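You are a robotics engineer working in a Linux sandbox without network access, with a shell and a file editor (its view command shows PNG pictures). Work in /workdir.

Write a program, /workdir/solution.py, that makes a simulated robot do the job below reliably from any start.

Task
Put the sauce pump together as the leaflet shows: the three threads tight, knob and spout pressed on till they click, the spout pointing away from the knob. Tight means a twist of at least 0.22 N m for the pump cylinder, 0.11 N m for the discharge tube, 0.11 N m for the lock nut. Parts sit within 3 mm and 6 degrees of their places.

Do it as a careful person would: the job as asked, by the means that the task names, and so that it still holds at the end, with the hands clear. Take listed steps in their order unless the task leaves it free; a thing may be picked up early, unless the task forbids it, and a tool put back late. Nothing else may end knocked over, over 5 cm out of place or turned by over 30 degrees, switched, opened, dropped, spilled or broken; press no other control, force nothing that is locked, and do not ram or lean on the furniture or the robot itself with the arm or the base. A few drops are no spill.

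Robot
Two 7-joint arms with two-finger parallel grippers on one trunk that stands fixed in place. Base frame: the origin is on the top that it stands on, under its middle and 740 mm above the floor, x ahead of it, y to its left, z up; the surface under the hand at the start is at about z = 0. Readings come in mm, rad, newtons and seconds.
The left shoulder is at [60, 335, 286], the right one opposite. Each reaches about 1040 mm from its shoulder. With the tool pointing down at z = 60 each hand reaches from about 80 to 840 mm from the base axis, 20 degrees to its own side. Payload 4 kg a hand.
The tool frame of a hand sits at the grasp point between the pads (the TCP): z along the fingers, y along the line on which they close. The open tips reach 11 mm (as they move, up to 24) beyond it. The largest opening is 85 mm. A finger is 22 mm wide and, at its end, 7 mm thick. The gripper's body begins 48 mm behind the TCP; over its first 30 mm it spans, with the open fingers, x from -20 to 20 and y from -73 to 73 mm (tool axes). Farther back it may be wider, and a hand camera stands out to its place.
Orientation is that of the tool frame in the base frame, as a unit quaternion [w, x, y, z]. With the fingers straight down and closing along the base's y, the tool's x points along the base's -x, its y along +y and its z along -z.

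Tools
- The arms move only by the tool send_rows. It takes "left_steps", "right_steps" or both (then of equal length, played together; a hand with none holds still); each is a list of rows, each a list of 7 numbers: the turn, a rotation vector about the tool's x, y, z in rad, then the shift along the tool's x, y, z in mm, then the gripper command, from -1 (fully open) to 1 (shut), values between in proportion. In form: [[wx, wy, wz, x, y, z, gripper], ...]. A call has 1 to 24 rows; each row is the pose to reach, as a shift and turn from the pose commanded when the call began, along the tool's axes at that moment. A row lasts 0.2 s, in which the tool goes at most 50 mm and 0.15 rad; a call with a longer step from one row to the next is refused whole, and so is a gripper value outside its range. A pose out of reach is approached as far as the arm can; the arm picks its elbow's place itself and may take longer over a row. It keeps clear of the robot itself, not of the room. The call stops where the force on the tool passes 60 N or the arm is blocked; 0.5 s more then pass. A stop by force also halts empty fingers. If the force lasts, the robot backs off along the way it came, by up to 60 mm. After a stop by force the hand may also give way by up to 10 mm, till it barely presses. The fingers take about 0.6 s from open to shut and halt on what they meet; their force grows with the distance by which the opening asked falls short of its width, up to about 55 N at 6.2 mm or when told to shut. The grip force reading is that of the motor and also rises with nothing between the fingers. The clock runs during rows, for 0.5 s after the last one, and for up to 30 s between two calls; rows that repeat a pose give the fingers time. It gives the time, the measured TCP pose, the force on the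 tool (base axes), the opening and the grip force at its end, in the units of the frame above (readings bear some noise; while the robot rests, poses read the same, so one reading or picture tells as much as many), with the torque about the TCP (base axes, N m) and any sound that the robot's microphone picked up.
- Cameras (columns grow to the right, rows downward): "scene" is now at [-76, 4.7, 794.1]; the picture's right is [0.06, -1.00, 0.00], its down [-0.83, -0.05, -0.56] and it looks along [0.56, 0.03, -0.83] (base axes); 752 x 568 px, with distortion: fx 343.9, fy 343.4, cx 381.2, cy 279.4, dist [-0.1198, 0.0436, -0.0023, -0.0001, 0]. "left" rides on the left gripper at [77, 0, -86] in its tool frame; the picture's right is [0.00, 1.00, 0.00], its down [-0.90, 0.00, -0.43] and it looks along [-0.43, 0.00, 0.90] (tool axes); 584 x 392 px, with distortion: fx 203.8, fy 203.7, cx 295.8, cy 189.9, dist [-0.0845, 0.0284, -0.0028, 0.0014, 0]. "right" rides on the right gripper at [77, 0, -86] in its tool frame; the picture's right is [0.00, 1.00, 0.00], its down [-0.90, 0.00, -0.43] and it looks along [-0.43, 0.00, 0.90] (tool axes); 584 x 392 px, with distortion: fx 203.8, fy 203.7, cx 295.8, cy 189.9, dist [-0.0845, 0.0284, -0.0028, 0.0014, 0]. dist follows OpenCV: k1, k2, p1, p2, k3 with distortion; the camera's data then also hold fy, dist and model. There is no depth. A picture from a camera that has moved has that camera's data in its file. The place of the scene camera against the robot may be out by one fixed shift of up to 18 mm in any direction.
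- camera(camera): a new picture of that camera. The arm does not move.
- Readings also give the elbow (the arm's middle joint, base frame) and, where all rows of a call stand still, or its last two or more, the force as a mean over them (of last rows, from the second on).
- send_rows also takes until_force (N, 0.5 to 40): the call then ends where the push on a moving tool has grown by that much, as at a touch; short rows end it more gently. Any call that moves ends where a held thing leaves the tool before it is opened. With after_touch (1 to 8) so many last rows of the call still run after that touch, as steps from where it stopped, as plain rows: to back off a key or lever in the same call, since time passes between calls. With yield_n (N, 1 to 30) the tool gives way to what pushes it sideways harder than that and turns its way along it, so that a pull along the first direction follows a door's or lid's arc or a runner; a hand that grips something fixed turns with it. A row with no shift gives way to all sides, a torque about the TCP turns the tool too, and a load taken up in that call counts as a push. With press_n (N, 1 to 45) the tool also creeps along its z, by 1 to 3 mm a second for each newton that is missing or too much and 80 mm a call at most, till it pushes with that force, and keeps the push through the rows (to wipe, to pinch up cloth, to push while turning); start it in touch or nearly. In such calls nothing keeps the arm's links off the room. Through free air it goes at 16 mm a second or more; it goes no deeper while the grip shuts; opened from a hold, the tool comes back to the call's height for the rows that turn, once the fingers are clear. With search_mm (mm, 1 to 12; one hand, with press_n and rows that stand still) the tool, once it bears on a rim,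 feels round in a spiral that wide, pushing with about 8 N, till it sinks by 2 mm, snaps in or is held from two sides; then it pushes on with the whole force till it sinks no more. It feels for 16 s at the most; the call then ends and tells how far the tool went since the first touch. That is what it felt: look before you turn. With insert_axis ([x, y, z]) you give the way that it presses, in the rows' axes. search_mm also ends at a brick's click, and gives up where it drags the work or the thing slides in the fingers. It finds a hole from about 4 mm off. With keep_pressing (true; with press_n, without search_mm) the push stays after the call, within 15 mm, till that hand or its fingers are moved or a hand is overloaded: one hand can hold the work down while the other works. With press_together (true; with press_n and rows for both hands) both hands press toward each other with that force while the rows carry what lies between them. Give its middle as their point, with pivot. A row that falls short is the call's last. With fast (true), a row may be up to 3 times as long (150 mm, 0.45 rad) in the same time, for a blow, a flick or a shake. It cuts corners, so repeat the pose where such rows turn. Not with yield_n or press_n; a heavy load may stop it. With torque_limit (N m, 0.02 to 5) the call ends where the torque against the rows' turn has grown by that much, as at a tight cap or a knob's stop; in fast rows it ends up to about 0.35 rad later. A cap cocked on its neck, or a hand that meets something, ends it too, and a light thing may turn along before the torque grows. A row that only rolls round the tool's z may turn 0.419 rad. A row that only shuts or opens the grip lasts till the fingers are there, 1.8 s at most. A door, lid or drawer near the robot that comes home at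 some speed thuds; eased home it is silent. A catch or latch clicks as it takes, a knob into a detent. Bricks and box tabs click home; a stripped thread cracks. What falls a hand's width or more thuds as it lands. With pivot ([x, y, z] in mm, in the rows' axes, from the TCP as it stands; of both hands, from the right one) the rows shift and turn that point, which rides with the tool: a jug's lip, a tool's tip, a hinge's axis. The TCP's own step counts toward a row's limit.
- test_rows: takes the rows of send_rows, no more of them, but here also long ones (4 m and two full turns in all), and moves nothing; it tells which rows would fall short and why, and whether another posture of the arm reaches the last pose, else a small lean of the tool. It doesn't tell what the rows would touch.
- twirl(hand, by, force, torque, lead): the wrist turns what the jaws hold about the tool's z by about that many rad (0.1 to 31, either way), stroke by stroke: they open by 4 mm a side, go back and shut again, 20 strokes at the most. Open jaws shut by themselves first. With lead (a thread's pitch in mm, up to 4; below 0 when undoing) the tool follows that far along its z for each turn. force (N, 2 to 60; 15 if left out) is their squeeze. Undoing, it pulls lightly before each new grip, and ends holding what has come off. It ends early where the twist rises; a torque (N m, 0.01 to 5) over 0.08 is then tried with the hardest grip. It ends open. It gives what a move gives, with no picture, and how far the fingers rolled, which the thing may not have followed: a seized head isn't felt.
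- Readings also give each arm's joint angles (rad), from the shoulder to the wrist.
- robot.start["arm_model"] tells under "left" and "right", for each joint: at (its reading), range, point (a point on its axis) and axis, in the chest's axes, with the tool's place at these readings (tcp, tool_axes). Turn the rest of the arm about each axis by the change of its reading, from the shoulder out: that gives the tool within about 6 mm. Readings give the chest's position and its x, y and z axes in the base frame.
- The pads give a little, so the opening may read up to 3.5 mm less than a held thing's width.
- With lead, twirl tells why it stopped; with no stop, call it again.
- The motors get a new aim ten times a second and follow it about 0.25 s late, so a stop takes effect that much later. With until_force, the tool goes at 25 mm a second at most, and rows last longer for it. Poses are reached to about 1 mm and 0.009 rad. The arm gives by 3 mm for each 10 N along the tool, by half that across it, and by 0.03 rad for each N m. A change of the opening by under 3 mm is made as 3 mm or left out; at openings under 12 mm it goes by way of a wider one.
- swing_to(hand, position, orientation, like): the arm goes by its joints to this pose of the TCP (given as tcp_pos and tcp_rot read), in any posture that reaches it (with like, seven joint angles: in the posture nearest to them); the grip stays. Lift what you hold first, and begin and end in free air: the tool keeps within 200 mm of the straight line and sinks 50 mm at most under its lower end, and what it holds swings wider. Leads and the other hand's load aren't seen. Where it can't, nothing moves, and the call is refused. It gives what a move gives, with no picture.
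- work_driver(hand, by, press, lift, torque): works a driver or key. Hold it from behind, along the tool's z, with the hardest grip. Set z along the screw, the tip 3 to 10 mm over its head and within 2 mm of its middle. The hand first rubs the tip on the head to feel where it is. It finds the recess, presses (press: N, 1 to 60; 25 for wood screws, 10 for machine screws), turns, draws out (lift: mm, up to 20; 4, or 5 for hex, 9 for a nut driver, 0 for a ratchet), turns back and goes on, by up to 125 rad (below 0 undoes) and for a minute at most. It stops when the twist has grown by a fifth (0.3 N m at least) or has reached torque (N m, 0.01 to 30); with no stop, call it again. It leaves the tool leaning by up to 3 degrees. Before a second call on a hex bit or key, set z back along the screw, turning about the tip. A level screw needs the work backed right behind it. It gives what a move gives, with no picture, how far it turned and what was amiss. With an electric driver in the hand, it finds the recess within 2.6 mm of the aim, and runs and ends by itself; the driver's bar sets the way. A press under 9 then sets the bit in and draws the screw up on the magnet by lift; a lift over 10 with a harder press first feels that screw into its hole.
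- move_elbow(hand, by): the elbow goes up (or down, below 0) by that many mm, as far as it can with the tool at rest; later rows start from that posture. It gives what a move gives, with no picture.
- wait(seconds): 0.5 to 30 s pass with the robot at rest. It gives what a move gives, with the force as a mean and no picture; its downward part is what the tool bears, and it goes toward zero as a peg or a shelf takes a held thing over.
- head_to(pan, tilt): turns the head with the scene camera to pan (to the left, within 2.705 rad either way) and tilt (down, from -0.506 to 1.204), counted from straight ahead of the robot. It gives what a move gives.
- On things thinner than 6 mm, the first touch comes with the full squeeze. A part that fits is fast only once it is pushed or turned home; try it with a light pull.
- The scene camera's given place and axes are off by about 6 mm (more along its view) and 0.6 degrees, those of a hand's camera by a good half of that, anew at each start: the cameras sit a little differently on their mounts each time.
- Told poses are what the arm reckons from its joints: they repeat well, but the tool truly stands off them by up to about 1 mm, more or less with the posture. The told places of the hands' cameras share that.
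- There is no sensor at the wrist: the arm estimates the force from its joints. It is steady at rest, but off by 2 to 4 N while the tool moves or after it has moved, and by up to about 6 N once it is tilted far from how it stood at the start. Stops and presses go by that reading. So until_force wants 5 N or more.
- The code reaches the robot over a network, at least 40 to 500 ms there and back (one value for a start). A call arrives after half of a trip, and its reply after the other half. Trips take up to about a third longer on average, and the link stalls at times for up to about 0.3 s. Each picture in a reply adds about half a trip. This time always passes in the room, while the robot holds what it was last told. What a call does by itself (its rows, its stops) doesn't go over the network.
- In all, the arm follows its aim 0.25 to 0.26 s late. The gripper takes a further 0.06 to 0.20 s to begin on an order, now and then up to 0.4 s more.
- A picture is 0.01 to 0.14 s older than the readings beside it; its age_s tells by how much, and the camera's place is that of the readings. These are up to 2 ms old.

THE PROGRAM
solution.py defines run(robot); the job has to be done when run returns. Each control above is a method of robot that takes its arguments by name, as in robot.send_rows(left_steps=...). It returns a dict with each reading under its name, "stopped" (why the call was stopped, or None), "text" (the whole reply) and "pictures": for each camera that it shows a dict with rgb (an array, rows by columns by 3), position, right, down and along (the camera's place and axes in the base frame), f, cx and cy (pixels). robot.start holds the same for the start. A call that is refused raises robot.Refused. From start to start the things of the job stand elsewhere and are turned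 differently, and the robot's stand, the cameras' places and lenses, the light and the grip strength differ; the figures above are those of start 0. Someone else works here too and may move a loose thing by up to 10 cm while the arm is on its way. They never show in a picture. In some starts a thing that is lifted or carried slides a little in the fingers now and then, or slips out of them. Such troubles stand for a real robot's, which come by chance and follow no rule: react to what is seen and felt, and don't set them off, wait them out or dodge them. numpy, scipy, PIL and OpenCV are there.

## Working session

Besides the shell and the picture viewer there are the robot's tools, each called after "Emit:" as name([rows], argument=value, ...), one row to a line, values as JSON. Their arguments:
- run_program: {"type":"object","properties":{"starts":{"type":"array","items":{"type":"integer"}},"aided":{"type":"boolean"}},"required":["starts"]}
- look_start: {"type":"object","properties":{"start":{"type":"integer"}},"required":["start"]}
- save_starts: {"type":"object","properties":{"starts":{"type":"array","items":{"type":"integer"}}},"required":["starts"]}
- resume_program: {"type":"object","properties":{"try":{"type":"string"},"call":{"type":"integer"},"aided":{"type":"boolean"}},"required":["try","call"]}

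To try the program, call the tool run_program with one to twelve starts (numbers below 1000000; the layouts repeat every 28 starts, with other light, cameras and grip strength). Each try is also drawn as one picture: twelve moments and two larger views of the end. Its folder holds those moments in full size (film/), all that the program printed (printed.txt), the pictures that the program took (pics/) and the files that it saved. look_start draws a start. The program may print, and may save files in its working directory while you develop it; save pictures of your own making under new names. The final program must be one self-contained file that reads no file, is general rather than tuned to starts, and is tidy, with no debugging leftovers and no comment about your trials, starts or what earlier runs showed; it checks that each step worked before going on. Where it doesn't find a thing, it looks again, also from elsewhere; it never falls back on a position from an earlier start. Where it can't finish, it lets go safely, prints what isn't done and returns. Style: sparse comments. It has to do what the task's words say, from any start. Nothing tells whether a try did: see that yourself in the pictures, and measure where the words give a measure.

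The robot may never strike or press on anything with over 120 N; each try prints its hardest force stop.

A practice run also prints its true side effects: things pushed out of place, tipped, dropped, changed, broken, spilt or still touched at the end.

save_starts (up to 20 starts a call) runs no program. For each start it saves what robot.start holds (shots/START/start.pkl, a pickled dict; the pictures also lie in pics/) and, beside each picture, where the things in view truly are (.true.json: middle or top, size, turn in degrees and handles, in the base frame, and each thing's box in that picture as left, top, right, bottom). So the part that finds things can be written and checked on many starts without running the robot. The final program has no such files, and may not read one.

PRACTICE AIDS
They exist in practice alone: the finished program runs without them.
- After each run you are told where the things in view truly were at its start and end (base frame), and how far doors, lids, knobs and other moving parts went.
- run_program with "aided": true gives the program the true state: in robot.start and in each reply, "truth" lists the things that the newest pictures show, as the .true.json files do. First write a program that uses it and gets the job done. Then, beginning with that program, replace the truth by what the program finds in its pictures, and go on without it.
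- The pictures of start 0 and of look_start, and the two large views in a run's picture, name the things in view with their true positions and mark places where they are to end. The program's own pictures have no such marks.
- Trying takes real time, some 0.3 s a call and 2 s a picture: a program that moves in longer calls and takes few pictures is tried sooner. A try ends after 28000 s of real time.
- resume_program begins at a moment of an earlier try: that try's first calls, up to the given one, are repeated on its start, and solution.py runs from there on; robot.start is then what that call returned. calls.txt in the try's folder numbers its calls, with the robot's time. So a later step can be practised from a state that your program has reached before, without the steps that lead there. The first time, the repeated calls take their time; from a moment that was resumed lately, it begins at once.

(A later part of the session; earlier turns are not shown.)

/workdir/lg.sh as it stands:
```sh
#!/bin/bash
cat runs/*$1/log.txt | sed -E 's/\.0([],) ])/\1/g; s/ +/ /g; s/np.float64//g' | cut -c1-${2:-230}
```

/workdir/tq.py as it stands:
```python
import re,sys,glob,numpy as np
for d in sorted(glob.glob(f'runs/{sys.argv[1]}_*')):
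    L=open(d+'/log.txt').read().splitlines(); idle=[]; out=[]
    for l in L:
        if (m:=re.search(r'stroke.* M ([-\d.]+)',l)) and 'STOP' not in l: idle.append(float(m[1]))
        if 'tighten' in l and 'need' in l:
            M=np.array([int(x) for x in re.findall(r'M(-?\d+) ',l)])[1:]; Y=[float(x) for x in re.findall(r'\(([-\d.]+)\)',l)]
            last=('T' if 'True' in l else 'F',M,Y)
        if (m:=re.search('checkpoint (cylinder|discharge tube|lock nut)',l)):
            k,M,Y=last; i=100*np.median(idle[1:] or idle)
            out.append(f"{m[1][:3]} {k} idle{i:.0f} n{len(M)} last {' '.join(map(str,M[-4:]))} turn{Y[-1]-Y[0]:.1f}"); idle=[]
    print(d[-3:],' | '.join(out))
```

Emit:
run_program(starts=[214,220,197,198,199,203,204,209,210,212,215,216])

```text
start 214: the program ran to its end; ended at 1769 s after 1047 calls; force stops 0; side effects: none; picture: runs/067_start214/film.png
truly, at the start (base frame, mm): large valve ball middle [629.0, 87.0, 20.0], turned 116.0 degrees; small valve ball middle [523.0, -152.0, 19.0], turned -36.0 degrees; cylinder seal middle [580.0, 43.0, 23.0], turned 135.0 degrees; plunger middle [485.0, -123.0, 96.0], turned -106.0 degrees; bridge plate middle [364.0, 301.0, 24.0], turned 135.0 degrees; guide bush middle [556.0, -218.0, 13.0], turned 44.0 degrees; gauging collar middle [681.0, -37.0, 22.0], turned 135.0 degrees; gauging collar middle [635.0, -83.0, 22.0], turned 135.0 degrees; return spring middle [508.0, 213.0, 37.0], turned -109.0 degrees; spring washer middle [445.0, 177.0, 24.0], turned 135.0 degrees; pump cylinder middle [699.0, 22.0, 32.0], turned 123.0 degrees; discharge tube middle [500.0, -29.0, 25.0], turned 80.0 degrees; lock nut middle [358.0, 137.0, 18.0], turned 93.0 degrees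; pump knob middle [372.0, -22.0, 28.0], turned 83.0 degrees; pump spout middle [272.0, 237.0, 21.0], turned -18.0 degrees; sauce pump leaflet middle [259.0, -167.0, 133.0], turned 141.0 degrees
truly, at the end (base frame, mm): cylinder seal middle [432.0, 40.0, 28.0], turned 175.0 degrees; bridge plate middle [416.0, 57.0, 119.0], turned 131.0 degrees; guide bush middle [432.0, 40.0, 124.0], turned 74.0 degrees; gauging collar middle [433.0, 40.0, 146.0], turned 134.0 degrees; gauging collar middle [432.0, 40.0, 136.0], turned 170.0 degrees; return spring middle [432.0, 40.0, 176.0], turned -132.0 degrees; spring washer middle [432.0, 40.0, 203.0], turned 151.0 degrees; pump cylinder middle [432.0, 40.0, 73.0], turned 65.0 degrees; discharge tube middle [391.0, 87.0, 94.0], turned 73.0 degrees; lock nut middle [391.0, 87.0, 127.0], turned 57.0 degrees; pump knob middle [432.0, 40.0, 224.0], turned 146.0 degrees; pump spout middle [372.0, 108.0, 171.0], turned 131.0 degrees
DONE []

start 220: the program ran to its end; ended at 3243 s after 1508 calls; force stops 0; side effects: none; picture: runs/067_start220/film.png
truly, at the start (base frame, mm): large valve ball middle [370.0, 211.0, 20.0], turned -158.0 degrees; small valve ball middle [396.0, 144.0, 19.0], turned 3.0 degrees; cylinder seal middle [651.0, -28.0, 23.0], turned 135.0 degrees; plunger middle [897.0, -160.0, 10.0], turned -135.0 degrees; bridge plate middle [435.0, 230.0, 24.0], turned 135.0 degrees; guide bush middle [539.0, -155.0, 20.0], turned -158.0 degrees; gauging collar middle [752.0, -108.0, 22.0], turned 135.0 degrees; gauging collar middle [706.0, -154.0, 22.0], turned 135.0 degrees; return spring middle [700.0, 16.0, 37.0], turned -4.0 degrees; spring washer middle [516.0, 106.0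, 24.0], turned 135.0 degrees; pump cylinder middle [435.0, -135.0, 26.0], turned -167.0 degrees; discharge tube middle [257.0, 163.0, 23.0], turned 103.0 degrees; lock nut middle [626.0, 101.0, 18.0], turned -141.0 degrees; pump knob middle [353.0, 117.0, 28.0], turned -34.0 degrees; pump spout middle [395.0, -64.0, 17.0], turned 119.0 degrees; sauce pump leaflet middle [256.0, -158.0, 133.0], turned 140.0 degrees
truly, at the end (base frame, mm): cylinder seal middle [501.0, -26.0, 28.0], turned 177.0 degrees; plunger middle [501.0, -26.0, 134.0], turned -21.0 degrees; bridge plate middle [484.0, -8.0, 119.0], turned 133.0 degrees; guide bush middle [501.0, -26.0, 124.0], turned 5.0 degrees; gauging collar middle [501.0, -26.0, 146.0], turned -178.0 degrees; gauging collar middle [501.0, -26.0, 136.0], turned -168.0 degrees; return spring middle [499.0, -26.0, 176.0], turned 112.0 degrees; spring washer middle [501.0, -26.0, 203.0], turned 110.0 degrees; pump cylinder middle [502.0, -26.0, 73.0], turned 31.0 degrees; discharge tube middle [459.0, 19.0, 94.0], turned -81.0 degrees; lock nut middle [459.0, 19.0, 127.0], turned -174.0 degrees; pump knob middle [501.0, -26.0, 224.0], turned -58.0 degrees; pump spout middle [440.0, 40.0, 171.0], turned 133.0 degrees
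discharge tube: the discharge tube slipped from the fingers
discharge tube: the discharge tube could not be brought into the hand
spring: the spring slipped from the fingers
spout: the spout slipped from the fingers
spout: no hand can take the spout
spout: no hand can take the spout
spout: no hand can take the spout
spout: the spout slipped from the fingers
DONE []

start 197: the program ran to its end; ended at 2163 s after 1216 calls; force stops 0; side effects: none; picture: runs/067_start197/film.png
truly, at the start (base frame, mm): large valve ball middle [807.0, -57.0, 8.0], turned 0.0 degrees; small valve ball middle [480.0, 141.0, 19.0], turned 83.0 degrees; cylinder seal middle [651.0, -28.0, 23.0], turned 135.0 degrees; plunger middle [481.0, -112.0, 96.0], turned 40.0 degrees; bridge plate middle [435.0, 230.0, 24.0], turned 135.0 degrees; guide bush middle [726.0, -27.0, 20.0], turned -178.0 degrees; gauging collar middle [752.0, -108.0, 22.0], turned 135.0 degrees; gauging collar middle [706.0, -154.0, 22.0], turned 135.0 degrees; return spring middle [599.0, 177.0, 8.0], turned -32.0 degrees; spring washer middle [516.0, 106.0, 24.0], turned 135.0 degrees; pump cylinder middle [608.0, -253.0, 33.0], turned 12.0 degrees; discharge tube middle [243.0, 118.0, 23.0], turned -159.0 degrees; lock nut middle [416.0, 162.0, 18.0], turned -143.0 degrees; pump knob middle [401.0, -30.0, 28.0], turned -44.0 degrees; pump spout middle [360.0, 39.0, 21.0], turned 179.0 degrees; pump body middle [484.0, -10.0, 25.0], turned 135.0 degrees
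truly, at the end (base frame, mm): cylinder seal middle [502.0, -24.0, 28.0], turned 55.0 degrees; plunger middle [502.0, -24.0, 134.0], turned 34.0 degrees; bridge plate middle [487.0, -6.0, 119.0], turned 131.0 degrees; guide bush middle [502.0, -24.0, 124.0], turned -135.0 degrees; gauging collar middle [502.0, -24.0, 146.0], turned -176.0 degrees; gauging collar middle [502.0, -24.0, 136.0], turned 132.0 degrees; return spring middle [501.0, -24.0, 176.0], turned -160.0 degrees; spring washer middle [502.0, -24.0, 203.0], turned 129.0 degrees; pump cylinder middle [502.0, -24.0, 73.0], turned 146.0 degrees; discharge tube middle [461.0, 23.0, 94.0], turned -83.0 degrees; lock nut middle [461.0, 23.0, 127.0], turned -155.0 degrees; pump knob middle [502.0, -24.0, 224.0], turned -115.0 degrees; pump spout middle [443.0, 44.0, 171.0], turned 131.0 degrees
DONE []

start 198: the program ran to its end; ended at 1984 s after 1047 calls; force stops 0; side effects: none; picture: runs/067_start198/film.png
truly, at the start (base frame, mm): large valve ball middle [736.0, -27.0, 20.0], turned 143.0 degrees; small valve ball middle [543.0, 24.0, 19.0], turned -35.0 degrees; cylinder seal middle [686.0, -63.0, 23.0], turned 135.0 degrees; plunger middle [698.0, -222.0, 96.0], turned -24.0 degrees; bridge plate middle [470.0, 195.0, 24.0], turned 135.0 degrees; guide bush middle [511.0, -128.0, 20.0], turned 60.0 degrees; gauging collar middle [787.0, -143.0, 22.0], turned 135.0 degrees; gauging collar middle [741.0, -189.0, 22.0], turned 135.0 degrees; return spring middle [602.0, 77.0, 37.0], turned 137.0 degrees; spring washer middle [552.0, 71.0, 24.0], turned 135.0 degrees; pump cylinder middle [626.0, -135.0, 33.0], turned -157.0 degrees; discharge tube middle [379.0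, -93.0, 13.0], turned 24.0 degrees; lock nut middle [634.0, 33.0, 18.0], turned 141.0 degrees; pump knob middle [394.0, 139.0, 28.0], turned 116.0 degrees; pump spout middle [548.0, 150.0, 21.0], turned 46.0 degrees; sauce pump leaflet middle [310.0, -211.0, 133.0], turned 141.0 degrees
truly, at the end (base frame, mm): cylinder seal middle [539.0, -63.0, 28.0], turned -158.0 degrees; plunger middle [539.0, -62.0, 134.0], turned -9.0 degrees; bridge plate middle [526.0, -43.0, 119.0], turned 129.0 degrees; guide bush middle [539.0, -62.0, 124.0], turned 75.0 degrees; gauging collar middle [539.0, -62.0, 146.0], turned -165.0 degrees; gauging collar middle [539.0, -62.0, 136.0], turned 178.0 degrees; return spring middle [539.0, -61.0, 176.0], turned 154.0 degrees; spring washer middle [539.0, -62.0, 203.0], turned 127.0 degrees; pump cylinder middle [539.0, -63.0, 73.0], turned 45.0 degrees; discharge tube middle [501.0, -14.0, 94.0], turned 66.0 degrees; lock nut middle [501.0, -14.0, 127.0], turned 147.0 degrees; pump knob middle [539.0, -62.0, 224.0], turned 65.0 degrees; pump spout middle [483.0, 8.0, 171.0], turned 130.0 degrees; sauce pump leaflet middle [310.0, -211.0, 133.0], turned 141.0 degrees
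DONE []

start 199: the program ran to its end; ended at 2216 s after 1142 calls; force stops 0; side effects: none; picture: runs/067_start199/film.png
truly, at the start (base frame, mm): large valve ball middle [353.0, 149.0, 20.0], turned -157.0 degrees; small valve ball middle [474.0, -95.0, 19.0], turned -147.0 degrees; cylinder seal middle [651.0, -28.0, 23.0], turned 135.0 degrees; plunger middle [768.0, -51.0, 96.0], turned -170.0 degrees; bridge plate middle [435.0, 230.0, 24.0], turned 135.0 degrees; guide bush middle [603.0, 50.0, 20.0], turned 79.0 degrees; gauging collar middle [752.0, -108.0, 22.0], turned 135.0 degrees; gauging collar middle [706.0, -154.0, 22.0], turned 135.0 degrees; return spring middle [534.0, 138.0, 37.0], turned 49.0 degrees; spring washer middle [516.0, 106.0, 24.0], turned 135.0 degrees; pump cylinder middle [586.0, -82.0, 33.0], turned 157.0 degrees; discharge tube middle [514.0, -193.0, 18.0], turned -165.0 degrees; lock nut middle [466.0, 118.0, 18.0], turned 46.0 degrees; pump knob middle [379.0, -18.0, 28.0], turned -53.0 degrees; pump spout middle [537.0, 73.0, 23.0], turned 43.0 degrees; sauce pump leaflet middle [305.0, -218.0, 133.0], turned 129.0 degrees
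truly, at the end (base frame, mm): cylinder seal middle [503.0, -27.0, 28.0], turned -157.0 degrees; plunger middle [504.0, -27.0, 134.0], turned -175.0 degrees; bridge plate middle [489.0, -10.0, 119.0], turned 128.0 degrees; guide bush middle [504.0, -28.0, 124.0], turned 89.0 degrees; gauging collar middle [503.0, -28.0, 146.0], turned 106.0 degrees; gauging collar middle [504.0, -28.0, 136.0], turned 125.0 degrees; return spring middle [505.0, -27.0, 176.0], turned 62.0 degrees; spring washer middle [503.0, -27.0, 203.0], turned 155.0 degrees; pump cylinder middle [503.0, -28.0, 73.0], turned -155.0 degrees; discharge tube middle [464.0, 20.0, 94.0], turned 6.0 degrees; lock nut middle [464.0, 20.0, 127.0], turned -37.0 degrees; pump knob middle [504.0, -27.0, 224.0], turned -82.0 degrees; pump spout middle [446.0, 41.0, 171.0], turned 130.0 degrees; sauce pump leaflet middle [305.0, -218.0, 133.0], turned 129.0 degrees
DONE []

start 203: the program ran to its end; ended at 2057 s after 1145 calls; force stops 0; side effects: none; picture: runs/067_start203/film.png
truly, at the start (base frame, mm): large valve ball middle [615.0, -42.0, 20.0], turned -124.0 degrees; small valve ball middle [372.0, 359.0, 7.0], turned -159.0 degrees; cylinder seal middle [635.0, 7.0, 23.0], turned 135.0 degrees; plunger middle [663.0, -187.0, 96.0], turned -100.0 degrees; bridge plate middle [419.0, 265.0, 24.0], turned 135.0 degrees; guide bush middle [577.0, -134.0, 20.0], turned 150.0 degrees; gauging collar middle [736.0, -73.0, 22.0], turned 135.0 degrees; gauging collar middle [690.0, -119.0, 22.0], turned 135.0 degrees; return spring middle [639.0, 103.0, 37.0], turned -170.0 degrees; spring washer middle [501.0, 142.0, 24.0], turned 135.0 degrees; pump cylinder middle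 [563.0, 200.0, 31.0], turned 5.0 degrees; discharge tube middle [339.0, 145.0, 25.0], turned 107.0 degrees; lock nut middle [379.0, 34.0, 18.0], turned -35.0 degrees; pump knob middle [318.0, 55.0, 28.0], turned -55.0 degrees; pump spout middle [448.0, -102.0, 16.0], turned 121.0 degrees; pump body middle [469.0, 25.0, 25.0], turned 135.0 degrees
truly, at the end (base frame, mm): cylinder seal middle [486.0, 4.0, 28.0], turned 172.0 degrees; plunger middle [488.0, 5.0, 134.0], turned -65.0 degrees; bridge plate middle [473.0, 23.0, 119.0], turned 128.0 degrees; guide bush middle [488.0, 5.0, 124.0], turned 164.0 degrees; gauging collar middle [488.0, 5.0, 146.0], turned 112.0 degrees; gauging collar middle [488.0, 5.0, 136.0], turned 166.0 degrees; return spring middle [487.0, 5.0, 176.0], turned -84.0 degrees; spring washer middle [488.0, 5.0, 203.0], turned 148.0 degrees; pump cylinder middle [487.0, 4.0, 73.0], turned 173.0 degrees; discharge tube middle [449.0, 54.0, 94.0], turned 93.0 degrees; lock nut middle [449.0, 54.0, 127.0], turned -134.0 degrees; pump knob middle [488.0, 5.0, 224.0], turned -116.0 degrees; pump spout middle [433.0, 76.0, 171.0], turned 127.0 degrees
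cylinder: the cylinder slipped from the fingers
lock nut: the lock nut slipped from the fingers
guide bush: the guide bush slipped from the fingers
DONE []

start 204: the program ran to its end; ended at 1854 s after 1105 calls; force stops 0; side effects: none; picture: runs/067_start204/film.png
truly, at the start (base frame, mm): large valve ball middle [386.0, 27.0, 20.0], turned 72.0 degrees; cylinder seal middle [651.0, -28.0, 23.0], turned 135.0 degrees; plunger middle [610.0, -267.0, 96.0], turned 67.0 degrees; bridge plate middle [435.0, 230.0, 24.0], turned 135.0 degrees; guide bush middle [642.0, 41.0, 20.0], turned -141.0 degrees; gauging collar middle [752.0, -108.0, 22.0], turned 135.0 degrees; gauging collar middle [706.0, -154.0, 22.0], turned 135.0 degrees; return spring middle [358.0, -1.0, 37.0], turned 37.0 degrees; spring washer middle [516.0, 106.0, 24.0], turned 135.0 degrees; pump cylinder middle [772.0, -51.0, 33.0], turned -140.0 degrees; discharge tube middle [487.0, -130.0, 23.0], turned -84.0 degrees; lock nut middle [385.0, 156.0, 18.0], turned -30.0 degrees; pump knob middle [274.0, 277.0, 16.0], turned -16.0 degrees; pump spout middle [553.0, 14.0, 21.0], turned 164.0 degrees; sauce pump leaflet middle [318.0, -220.0, 133.0], turned 140.0 degrees; pump body middle [484.0, -11.0, 25.0], turned 135.0 degrees
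truly, at the end (base frame, mm): cylinder seal middle [504.0, -27.0, 28.0], turned 143.0 degrees; plunger middle [504.0, -26.0, 134.0], turned 58.0 degrees; bridge plate middle [489.0, -9.0, 119.0], turned 130.0 degrees; guide bush middle [504.0, -26.0, 124.0], turned -151.0 degrees; gauging collar middle [504.0, -25.0, 146.0], turned 176.0 degrees; gauging collar middle [504.0, -26.0, 136.0], turned 161.0 degrees; return spring middle [505.0, -25.0, 176.0], turned 7.0 degrees; spring washer middle [504.0, -26.0, 203.0], turned 136.0 degrees; pump cylinder middle [504.0, -26.0, 73.0], turned -11.0 degrees; discharge tube middle [464.0, 21.0, 94.0], turned 142.0 degrees; lock nut middle [464.0, 21.0, 127.0], turned -42.0 degrees; pump knob middle [504.0, -26.0, 224.0], turned -22.0 degrees; pump spout middle [446.0, 43.0, 171.0], turned 129.0 degrees; sauce pump leaflet middle [318.0, -220.0, 133.0], turned 140.0 degrees
DONE []

start 209: the program ran to its end; ended at 2197 s after 1226 calls; force stops 0; side effects: none; picture: runs/067_start209/film.png
truly, at the start (base frame, mm): large valve ball middle [612.0, 122.0, 20.0], turned -28.0 degrees; small valve ball middle [527.0, 164.0, 19.0], turned 15.0 degrees; cylinder seal middle [651.0, -28.0, 23.0], turned 135.0 degrees; plunger middle [548.0, -354.0, 11.0], turned -48.0 degrees; bridge plate middle [435.0, 230.0, 24.0], turned 135.0 degrees; guide bush middle [494.0, -147.0, 20.0], turned 92.0 degrees; gauging collar middle [752.0, -108.0, 22.0], turned 135.0 degrees; gauging collar middle [706.0, -154.0, 22.0], turned 135.0 degrees; return spring middle [515.0, 46.0, 37.0], turned 45.0 degrees; spring washer middle [516.0, 106.0, 24.0], turned 135.0 degrees; pump cylinder middle [442.0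, -71.0, 32.0], turned 144.0 degrees; discharge tube middle [236.0, 125.0, 23.0], turned -177.0 degrees; lock nut middle [383.0, -40.0, 18.0], turned -21.0 degrees; pump knob middle [382.0, 89.0, 28.0], turned 88.0 degrees; pump spout middle [346.0, 23.0, 19.0], turned 50.0 degrees; sauce pump leaflet middle [258.0, -163.0, 133.0], turned 139.0 degrees
truly, at the end (base frame, mm): cylinder seal middle [502.0, -37.0, 28.0], turned 48.0 degrees; plunger middle [503.0, -36.0, 134.0], turned 144.0 degrees; bridge plate middle [489.0, -17.0, 119.0], turned 126.0 degrees; guide bush middle [503.0, -36.0, 124.0], turned 97.0 degrees; gauging collar middle [503.0, -36.0, 146.0], turned 104.0 degrees; gauging collar middle [503.0, -36.0, 136.0], turned -158.0 degrees; return spring middle [504.0, -36.0, 176.0], turned -150.0 degrees; spring washer middle [503.0, -36.0, 203.0], turned 59.0 degrees; pump cylinder middle [502.0, -36.0, 73.0], turned -29.0 degrees; discharge tube middle [465.0, 14.0, 94.0], turned 138.0 degrees; lock nut middle [465.0, 14.0, 127.0], turned -62.0 degrees; pump knob middle [503.0, -36.0, 224.0], turned -9.0 degrees; pump spout middle [449.0, 36.0, 171.0], turned 126.0 degrees
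DONE []

start 210: the program ran to its end; ended at 2419 s after 1216 calls; force stops 0; side effects: none; picture: runs/067_start210/film.png
truly, at the start (base frame, mm): large valve ball middle [658.0, 30.0, 20.0], turned 15.0 degrees; small valve ball middle [648.0, -88.0, 19.0], turned -36.0 degrees; cylinder seal middle [686.0, -63.0, 23.0], turned 135.0 degrees; plunger middle [599.0, -34.0, 96.0], turned -137.0 degrees; bridge plate middle [470.0, 195.0, 24.0], turned 135.0 degrees; guide bush middle [794.0, -88.0, 20.0], turned -81.0 degrees; gauging collar middle [787.0, -143.0, 22.0], turned 135.0 degrees; gauging collar middle [741.0, -189.0, 22.0], turned 135.0 degrees; return spring middle [855.0, -76.0, 8.0], turned 139.0 degrees; spring washer middle [552.0, 71.0, 24.0], turned 135.0 degrees; pump cylinder middle [612.0, 105.0, 32.0], turned -101.0 degrees; discharge tube middle [311.0, 131.0, 25.0], turned 132.0 degrees; lock nut middle [539.0, -209.0, 14.0], turned -32.0 degrees; pump knob middle [392.0, 127.0, 28.0], turned -130.0 degrees; pump spout middle [458.0, -102.0, 20.0], turned 19.0 degrees; sauce pump leaflet middle [295.0, -194.0, 133.0], turned 132.0 degrees
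truly, at the end (base frame, mm): cylinder seal middle [538.0, -63.0, 28.0], turned -155.0 degrees; plunger middle [538.0, -63.0, 134.0], turned -164.0 degrees; bridge plate middle [522.0, -46.0, 119.0], turned 131.0 degrees; guide bush middle [538.0, -63.0, 124.0], turned -35.0 degrees; gauging collar middle [538.0, -63.0, 146.0], turned 90.0 degrees; gauging collar middle [538.0, -63.0, 136.0], turned 132.0 degrees; return spring middle [539.0, -62.0, 176.0], turned -117.0 degrees; spring washer middle [538.0, -63.0, 203.0], turned 156.0 degrees; pump cylinder middle [538.0, -63.0, 73.0], turned -114.0 degrees; discharge tube middle [497.0, -16.0, 94.0], turned -83.0 degrees; lock nut middle [497.0, -16.0, 127.0], turned -174.0 degrees; pump knob middle [538.0, -63.0, 224.0], turned -131.0 degrees; pump spout middle [479.0, 5.0, 171.0], turned 131.0 degrees
second collar: the second collar is not to be found
DONE ['the second collar is hard to see on the pump, though it lies nowhere else']

start 212: the program ran to its end; ended at 2383 s after 1260 calls; force stops 0; side effects: none; picture: runs/067_start212/film.png
truly, at the start (base frame, mm): large valve ball middle [560.0, -169.0, 20.0], turned -177.0 degrees; cylinder seal middle [686.0, -63.0, 23.0], turned 135.0 degrees; plunger middle [646.0, 43.0, 96.0], turned 11.0 degrees; bridge plate middle [470.0, 195.0, 24.0], turned 135.0 degrees; guide bush middle [802.0, -207.0, 13.0], turned -138.0 degrees; gauging collar middle [787.0, -143.0, 22.0], turned 135.0 degrees; gauging collar middle [741.0, -189.0, 22.0], turned 135.0 degrees; return spring middle [414.0, -66.0, 37.0], turned 48.0 degrees; spring washer middle [552.0, 71.0, 24.0], turned 135.0 degrees; pump cylinder middle [506.0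, -134.0, 33.0], turned 45.0 degrees; discharge tube middle [386.0, 112.0, 25.0], turned 71.0 degrees; lock nut middle [318.0, 1.0, 13.0], turned 128.0 degrees; pump knob middle [317.0, 155.0, 28.0], turned 111.0 degrees; pump spout middle [531.0, 108.0, 21.0], turned 62.0 degrees; sauce pump leaflet middle [361.0, -244.0, 133.0], turned 138.0 degrees; pump body middle [520.0, -46.0, 25.0], turned 135.0 degrees
truly, at the end (base frame, mm): cylinder seal middle [536.0, -61.0, 28.0], turned 87.0 degrees; plunger middle [537.0, -61.0, 134.0], turned 166.0 degrees; bridge plate middle [521.0, -44.0, 119.0], turned 133.0 degrees; guide bush middle [537.0, -61.0, 124.0], turned 135.0 degrees; gauging collar middle [537.0, -61.0, 146.0], turned 109.0 degrees; gauging collar middle [537.0, -61.0, 136.0], turned 135.0 degrees; return spring middle [536.0, -61.0, 176.0], turned 22.0 degrees; spring washer middle [537.0, -61.0, 203.0], turned 156.0 degrees; pump cylinder middle [537.0, -61.0, 73.0], turned 142.0 degrees; discharge tube middle [495.0, -16.0, 94.0], turned -58.0 degrees; lock nut middle [495.0, -16.0, 127.0], turned 132.0 degrees; pump knob middle [537.0, -61.0, 224.0], turned 87.0 degrees; pump spout middle [475.0, 4.0, 171.0], turned 134.0 degrees; sauce pump leaflet middle [361.0, -244.0, 133.0], turned 138.0 degrees
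white ball: the fingers missed the white ball
lock nut: the lock nut slid over its thread
DONE []

start 215: the program ran to its end; ended at 2883 s after 1319 calls; force stops 0; side effects: none; picture: runs/067_start215/film.png
truly, at the start (base frame, mm): large valve ball middle [507.0, -101.0, 20.0], turned -151.0 degrees; small valve ball middle [378.0, 42.0, 19.0], turned -21.0 degrees; cylinder seal middle [651.0, -28.0, 23.0], turned 135.0 degrees; plunger middle [709.0, 17.0, 96.0], turned -70.0 degrees; bridge plate middle [435.0, 230.0, 24.0], turned 135.0 degrees; guide bush middle [673.0, -253.0, 13.0], turned 63.0 degrees; gauging collar middle [752.0, -108.0, 22.0], turned 135.0 degrees; gauging collar middle [706.0, -154.0, 22.0], turned 135.0 degrees; return spring middle [676.0, -198.0, 37.0], turned -8.0 degrees; spring washer middle [516.0, 106.0, 24.0], turned 135.0 degrees; pump cylinder middle [598.0, -102.0, 33.0], turned 104.0 degrees; discharge tube middle [639.0, 101.0, 23.0], turned 112.0 degrees; lock nut middle [399.0, 81.0, 18.0], turned -5.0 degrees; pump knob middle [368.0, 182.0, 28.0], turned 144.0 degrees; pump spout middle [308.0, 61.0, 20.0], turned 40.0 degrees; pump body middle [484.0, -10.0, 25.0], turned 135.0 degrees
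truly, at the end (base frame, mm): cylinder seal middle [497.0, -27.0, 28.0], turned -124.0 degrees; plunger middle [498.0, -26.0, 134.0], turned -29.0 degrees; bridge plate middle [482.0, -10.0, 119.0], turned 132.0 degrees; guide bush middle [498.0, -27.0, 124.0], turned -176.0 degrees; gauging collar middle [498.0, -26.0, 146.0], turned 108.0 degrees; gauging collar middle [498.0, -27.0, 136.0], turned 147.0 degrees; return spring middle [497.0, -26.0, 176.0], turned 25.0 degrees; spring washer middle [498.0, -27.0, 203.0], turned 134.0 degrees; pump cylinder middle [498.0, -27.0, 73.0], turned 127.0 degrees; discharge tube middle [457.0, 19.0, 94.0], turned 120.0 degrees; lock nut middle [457.0, 19.0, 127.0], turned 151.0 degrees; pump knob middle [498.0, -26.0, 224.0], turned 104.0 degrees; pump spout middle [438.0, 40.0, 171.0], turned 132.0 degrees
spout: the spout slipped from the fingers
spout: the spout slipped from the fingers
spout: the spout does not sit in the fingers as it should
spout: the spout slipped from the fingers
DONE []

start 216: the program ran to its end; ended at 2353 s after 1113 calls; force stops 0; side effects: none; picture: runs/067_start216/film.png
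truly, at the start (base frame, mm): large valve ball middle [626.0, 54.0, 20.0], turned -12.0 degrees; small valve ball middle [431.0, -49.0, 19.0], turned -132.0 degrees; cylinder seal middle [651.0, -28.0, 23.0], turned 135.0 degrees; plunger middle [609.0, -71.0, 96.0], turned -154.0 degrees; bridge plate middle [435.0, 230.0, 24.0], turned 135.0 degrees; guide bush middle [529.0, -202.0, 13.0], turned 62.0 degrees; gauging collar middle [752.0, -108.0, 22.0], turned 135.0 degrees; gauging collar middle [706.0, -154.0, 22.0], turned 135.0 degrees; return spring middle [351.0, 4.0, 37.0], turned 16.0 degrees; spring washer middle [516.0, 106.0, 24.0], turned 135.0 degrees; pump cylinder middle [773.0, -51.0, 33.0], turned -104.0 degrees; discharge tube middle [268.0, 90.0, 23.0], turned -104.0 degrees; lock nut middle [297.0, 22.0, 13.0], turned -42.0 degrees; pump knob middle [329.0, 237.0, 28.0], turned -159.0 degrees; pump spout middle [371.0, 131.0, 21.0], turned 135.0 degrees; sauce pump leaflet middle [361.0, -254.0, 133.0], turned 130.0 degrees
truly, at the end (base frame, mm): cylinder seal middle [503.0, -24.0, 28.0], turned 139.0 degrees; plunger middle [503.0, -24.0, 134.0], turned -162.0 degrees; bridge plate middle [490.0, -5.0, 119.0], turned 127.0 degrees; guide bush middle [503.0, -24.0, 124.0], turned -41.0 degrees; gauging collar middle [503.0, -24.0, 146.0], turned 120.0 degrees; gauging collar middle [503.0, -23.0, 136.0], turned -174.0 degrees; return spring middle [504.0, -24.0, 176.0], turned -2.0 degrees; spring washer middle [503.0, -24.0, 203.0], turned 74.0 degrees; pump cylinder middle [503.0, -24.0, 73.0], turned 135.0 degrees; discharge tube middle [466.0, 25.0, 94.0], turned -43.0 degrees; lock nut middle [466.0, 25.0, 127.0], turned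 142.0 degrees; pump knob middle [503.0, -24.0, 224.0], turned 128.0 degrees; pump spout middle [449.0, 48.0, 171.0], turned 127.0 degrees; sauce pump leaflet middle [361.0, -254.0, 133.0], turned 130.0 degrees
DONE []
```

```bash
cd /workdir; python3 tq.py 067; echo; ./lg.sh 067_start220 170 | grep -E "tube" | sed -n 1,32p; echo; ./lg.sh 067_start220 170 | grep -E "spout" | sed -n 1,30p; echo; ./lg.sh 067_start210 200 | grep -E "second collar" | tail -8
```

```text
197 cyl T idle2 n23 last 42 68 66 64 turn-0.3 | dis T idle-6 n19 last 22 16 30 38 turn-0.6 | loc T idle-1 n14 last 13 20 41 36 turn-2.2
198 cyl T idle6 n15 last 56 69 88 71 turn-4.1 | dis T idle1 n21 last 22 38 53 58 turn-1.2 | loc T idle4 n18 last 16 26 44 54 turn1.8
199 cyl T idle2 n30 last 43 57 83 75 turn-0.5 | dis T idle-1 n21 last 26 19 15 25 turn-2.1 | loc T idle2 n21 last 19 24 36 35 turn-3.1
203 cyl T idle2 n17 last 49 81 76 65 turn-4.0 | dis T idle6 n21 last 21 34 44 34 turn-1.2 | loc T idle3 n16 last 14 22 45 46 turn-0.3
204 cyl T idle0 n41 last 22 67 66 68 turn-2.8 | dis T idle1 n30 last 11 13 24 11 turn0.1 | loc T idle-2 n24 last 13 30 28 38 turn-0.9
209 cyl T idle1 n20 last 38 54 71 81 turn0.2 | dis T idle2 n22 last 55 34 34 32 turn-1.2 | loc T idle22 n18 last 40 49 46 38 turn-5.4
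210 cyl T idle12 n18 last 49 64 66 68 turn-0.4 | dis T idle2 n27 last 27 45 47 49 turn-1.1 | loc T idle5 n13 last 27 37 34 33 turn-0.1
212 cyl T idle4 n26 last 65 74 80 66 turn-1.4 | dis T idle6 n26 last 25 40 38 37 turn-1.2 | loc T idle3 n18 last 19 40 29 32 turn-0.9
214 cyl T idle-11 n18 last 31 62 74 66 turn-1.4 | dis T idle-7 n22 last 37 28 25 33 turn-0.7 | loc T idle-8 n12 last 12 18 26 28 turn-0.3
215 cyl T idle-3 n24 last 28 58 66 86 turn-0.3 | dis T idle-7 n22 last 35 29 22 33 turn-0.5 | loc T idle-1 n17 last 14 24 34 35 turn0.4
216 cyl T idle3 n14 last 50 72 88 82 turn-4.4 | dis T idle-1 n26 last 28 20 37 51 turn-1.8 | loc T idle-1 n13 last 7 17 40 41 turn-0.4
220 cyl T idle0 n22 last 38 55 41 42 turn-0.4 | dis T idle-6 n25 last 19 15 10 16 turn-0.4 | loc T idle-7 n19 last -1 9 18 37 turn0.7

[172s c53] body [ 0 0 25] t0 | white ball [237 -76 22] t0 | blue ball [172 -47 19] t0 | seal [-130 -105 22] t0 | cylinder [-53 123 26] t82 | discharge tube [284 38 23] t8
[599s c313] plan discharge tube 2.5s right to [-132. -18. 12.] t0 w 23.4 pitch 75 tool tilt 8 -> 75 from [284. 38. 23.2] t 82.9
[612s c318] examine discharge tube 0.2s True [280.5 37.7 23.4] t 83.8 like 1.05 th [48, 49]
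[619s c322] taken discharge tube width 23.7/23.4 now 23.7 grip 33.6
[639s c327] held discharge tube 0.50 d [0.05 0.21 0.08] [ 0.1 -0.1 -0.2] end [79.52 0.13 37.73] th 50
[644s c331] plan discharge tube 0.7s right final w 23.4 pitch 0 tool tilt 0 -> 0 from [-132. -18. 79.5] t 0.0
[653s c336] examine discharge tube 0.4s True [-128.7 -18.9 79.5] t 0 like 0.97 th [51, 52]
[660s c340] ! take the discharge tube slipped from the fingers
[660s c340] PRINT discharge tube: the discharge tube slipped from the fingers
[670s c349] search 6.7s 3 views; missing ['discharge tube']
[744s c378] plan discharge tube 1.3s left to [-132. -18. 12.] t0 w 23.4 pitch 45 tool tilt 46 -> 45 from [-353.5 -239.8 21.1] t 91.0
[780s c386] examine discharge tube 2.0s False [-343. -240.9 66.8] t 16.4 like 0.53 th [53, 54]
[780s c386] plan discharge tube 4.4s right to [-132. -18. 12.] t0 w 23.4 pitch 30 tool tilt 46 -> 30 from [-343. -240.9 66.8] t 16.4
[811s c396] examine discharge tube 2.0s False [-346.6 -243.5 64.3] t 32.9 like 0.48 th [55, 56]
[811s c396] plan discharge tube 4.1s right to [-132. -18. 12.] t0 w 23.4 pitch 15 tool tilt 47 -> 15 from [-346.6 -243.5 64.3] t 32.9
[831s c402] examine discharge tube 1.6s False [-329.1 -248. 19.9] t 92.5 like 0.62 th [57, 58]
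[831s c402] plan discharge tube 11.6s left to [ 96.1 -13.4 31.3] t92.3 w 15 pitch 135 tool tilt 42 -> 43 from [-329.1 -248. 19.9] t 92.5
[885s c413] examine discharge tube 1.8s False [-320.2 -256.2 20.1] t 103 like 0.46 th [59, 60]
[885s c413] plan discharge tube 13.1s left to [ 96.1 -13.4 31.3] t92.3 w 15 pitch 135 tool tilt 37 -> 43 from [-320.2 -256.2 20.1] t 103.0
[902s c416] examine discharge tube 0.7s False [-298.4 -256.1 67.5] t 0 like 0.59 th [61]
[902s c416] plan discharge tube 2.8s left to [-132. -18. 12.] t0 w 23.4 pitch 45 tool tilt 45 -> 45 from [-298.4 -256.1 67.5] t 0.0
[920s c423] search 8.5s 2 views; missing ['discharge tube']
[941s c426] search 0.0s 0 views; missing ['discharge tube']
[1005s c455] examine discharge tube 25.7s False [-352.3 -237.9 21.9] t 94.8 like 0.33 th [62, 63]
[1005s c455] plan discharge tube 1.4s left to [-132. -18. 12.] t0 w 23.4 pitch 45 tool tilt 50 -> 45 from [-352.3 -237.9 21.9] t 94.8
[1025s c460] examine discharge tube 1.6s False [-351.2 -237.4 13.7] t 95.1 like 0.41 th [64, 65]
[1025s c460] plan discharge tube 9.3s right to [-179.8 29.6 31.3] t92.3 w 23.4 pitch 135 tool tilt 40 -> 43 from [-351.2 -237.4 13.7] t 95.1
[1081s c473] examine discharge tube 1.6s False [-349.4 -217.7 67.5] t 0 like 0.48 th [66, 67]
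[1081s c473] PRINT discharge tube: the discharge tube could not be brought into the hand
[1104s c483] search 0.0s 0 views; missing ['discharge tube']
[1172s c513] plan discharge tube 8.1s left to [ 96.1 -13.4 31.3] t92.3 w 15 pitch 135 tool tilt 43 -> 43 from [-348.8 -242.3 13. ] t 92.4
[1199s c518] examine discharge tube 1.5s False [-348.5 -253.2 15.3] t 89.3 like 0.45 th [71, 72]

[2592s c1299] plan spout 21.8s left to [-156.6 -33.1 30.8] t102 w 21.6 pitch 90 tool tilt 14 -> 12 from [ 26. 101.9 16.6] t 76.0
[2644s c1308] examine spout 0.1s True [ 26.8 102.3 18.1] t 75.1 like 0.85 th [196, 197]
[2652s c1313] taken spout width 22.1/21.6 now 22.1 grip 26.6
[2654s c1314] PRINT spout: the spout slipped from the fingers
[2689s c1327] plan spout 22.1s right to [163.9 -6.3 30.8] t102 w 11.8 pitch 90 tool tilt 14 -> 17 from [ 41.8 146.6 9.6] t 93.5
[2731s c1333] examine spout 0.7s False [ 41.4 146.2 12.2] t 108.8 like 0.70 th [198, 199]
[2731s c1333] plan spout 20.6s right to [163.9 -6.3 30.8] t102 w 11.8 pitch 104 tool tilt 16 -> 12 from [ 41.4 146.2 12.2] t 108.8
[2764s c1338] examine spout 0.7s False [ 37.9 142.5 19.8] t 138.2 like 1.13 th [200, 201]
[2764s c1338] ! next_move no hand can take the spout
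[2764s c1338] PRINT spout: no hand can take the spout
[2808s c1352] ! next_move no hand can take the spout
[2808s c1352] PRINT spout: no hand can take the spout
[2857s c1366] plan spout 29.8s right to [163.9 -6.3 30.8] t102 w 11.8 pitch 90 tool tilt 13 -> 17 from [ 41.1 146.5 10. ] t 89.6
[2910s c1374] examine spout 1.0s False [ 38.3 142.2 20.3] t 138.8 like 1.10 th [208, 209]
[2910s c1374] ! next_move no hand can take the spout
[2910s c1374] PRINT spout: no hand can take the spout
[2962s c1388] plan spout 21.7s right to [163.9 -6.3 30.8] t102 w 11.8 pitch 90 tool tilt 5 -> 12 from [ 41.2 146.8 9.6] t 93.9
[2996s c1393] examine spout 1.0s True [ 41.6 147.1 9.8] t 97.4 like 0.60 th [213, 214]
[3005s c1398] taken spout width 12.0/11.8 now 12 grip 19.9
[3007s c1399] PRINT spout: the spout slipped from the fingers
[3018s c1408] plan spout 21.0s right to [220. -6.2 30.8] t102 w 11.8 pitch 103 tool tilt 14 -> 25 from [ 6.7 120.5 14.9] t 103.6
[3051s c1413] examine spout 0.3s True [ 6.8 119.9 15.1] t 103.4 like 0.98 th [215, 216]
[3060s c1419] taken spout width 12.0/11.8 now 12 grip 20.2
[3077s c1423] held spout 0.71 d [-0.03 0.63 -0.02] [ 0.5 -0.1 -1.2] end [ 27.73 -41.03 23.21] th 217
[3083s c1427] plan spout 0.8s left final w 21.6 pitch 50 tool tilt 52 -> 50 from [192. -30. 21.7] t 102.0
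[3121s c1437] examine spout 0.2s True [190.9 -30.7 21.7] t 103.7 like 0.94 th [218, 219]
[3130s c1443] taken spout width 22.1/21.6 now 22.1 grip 26.3
[3149s c1449] held spout 0.67 d [ 0.6 0.16 -0.78] [ 0.9 -1.5 1.1] end [ 8.27 0.26 26.47] th 222
[3159s c1456] probe spout sunk -0.4/9 end [ 38.4 0.8 161.4] F [-2. -1. 1.] 
[3166s c1463] probe spout sunk -0.1/9 end [ 38.2 1.1 161.1] F [-1. -1. 2.] 

[1650s c893] probe second collar sunk 66.1/64 end [-23.9 0.2 152.4] F [0. 0. 2.] 
[1662s c899] inspect second collar like 0.59 d [ -0.1 -0.1 -10.1] rot [ 0. -0. -0.] [134, 135] False
[1684s c907] search 3.0s 3 views; missing ['second collar']
[1762s c937] search 16.5s 10 views; missing ['second collar']
[1840s c963] search 14.1s 9 views; missing ['second collar']
[1840s c963] PRINT second collar: the second collar is not to be found
[1840s c963] === checkpoint second collar
[2409s c1214] PRINT DONE ['the second collar is hard to see on the pump, though it lies nowhere else']
```

```bash
cd /workdir && diff -r src src_bak_067 && python3 build.py && wc solution.py && awk 'length>130' solution.py | head && python3 -c "import ast;ast.parse(open('solution.py').read())" && cat build.py && wc src/*.py
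```

```text
  2481  16184 128545 solution.py
import sys,glob
parts=[open(f).read().rstrip('\n') for f in sorted(glob.glob('/workdir/src/*.py'))]
args=sys.argv[1:]
open('/workdir/lib.py','w').write('\n\n\n'.join(parts)+'\n')
if args:
    parts[-1]=parts[-1].replace('        return gap(before, T)[0] if support','        self.support = support\n        return gap(before, T)[0] if support').replace('        return likeness > ALIKE and','        self.likeness = likeness\n        return likeness > ALIKE and')
parts+=[open(f).read().rstrip('\n') for f in args]
open('/workdir/solution.py','w').write('\n\n\n'.join(parts)+'\n')
    77    231   1716 src/a_base.py
    77    570   4225 src/b_kin.py
   109    795   5234 src/c_collide.py
   252   1280  11498 src/d_arm.py
   118    838   6240 src/e_shapes.py
   247   1682  12943 src/f_vision.py
   214   1661  11989 src/g_parts.py
   240   1860  14714 src/h_search.py
   249   1715  13824 src/i_bench.py
   299   2058  16654 src/j_handling.py
   579   3494  29488 src/k_steps.py
  2461  16184 128525 total
```

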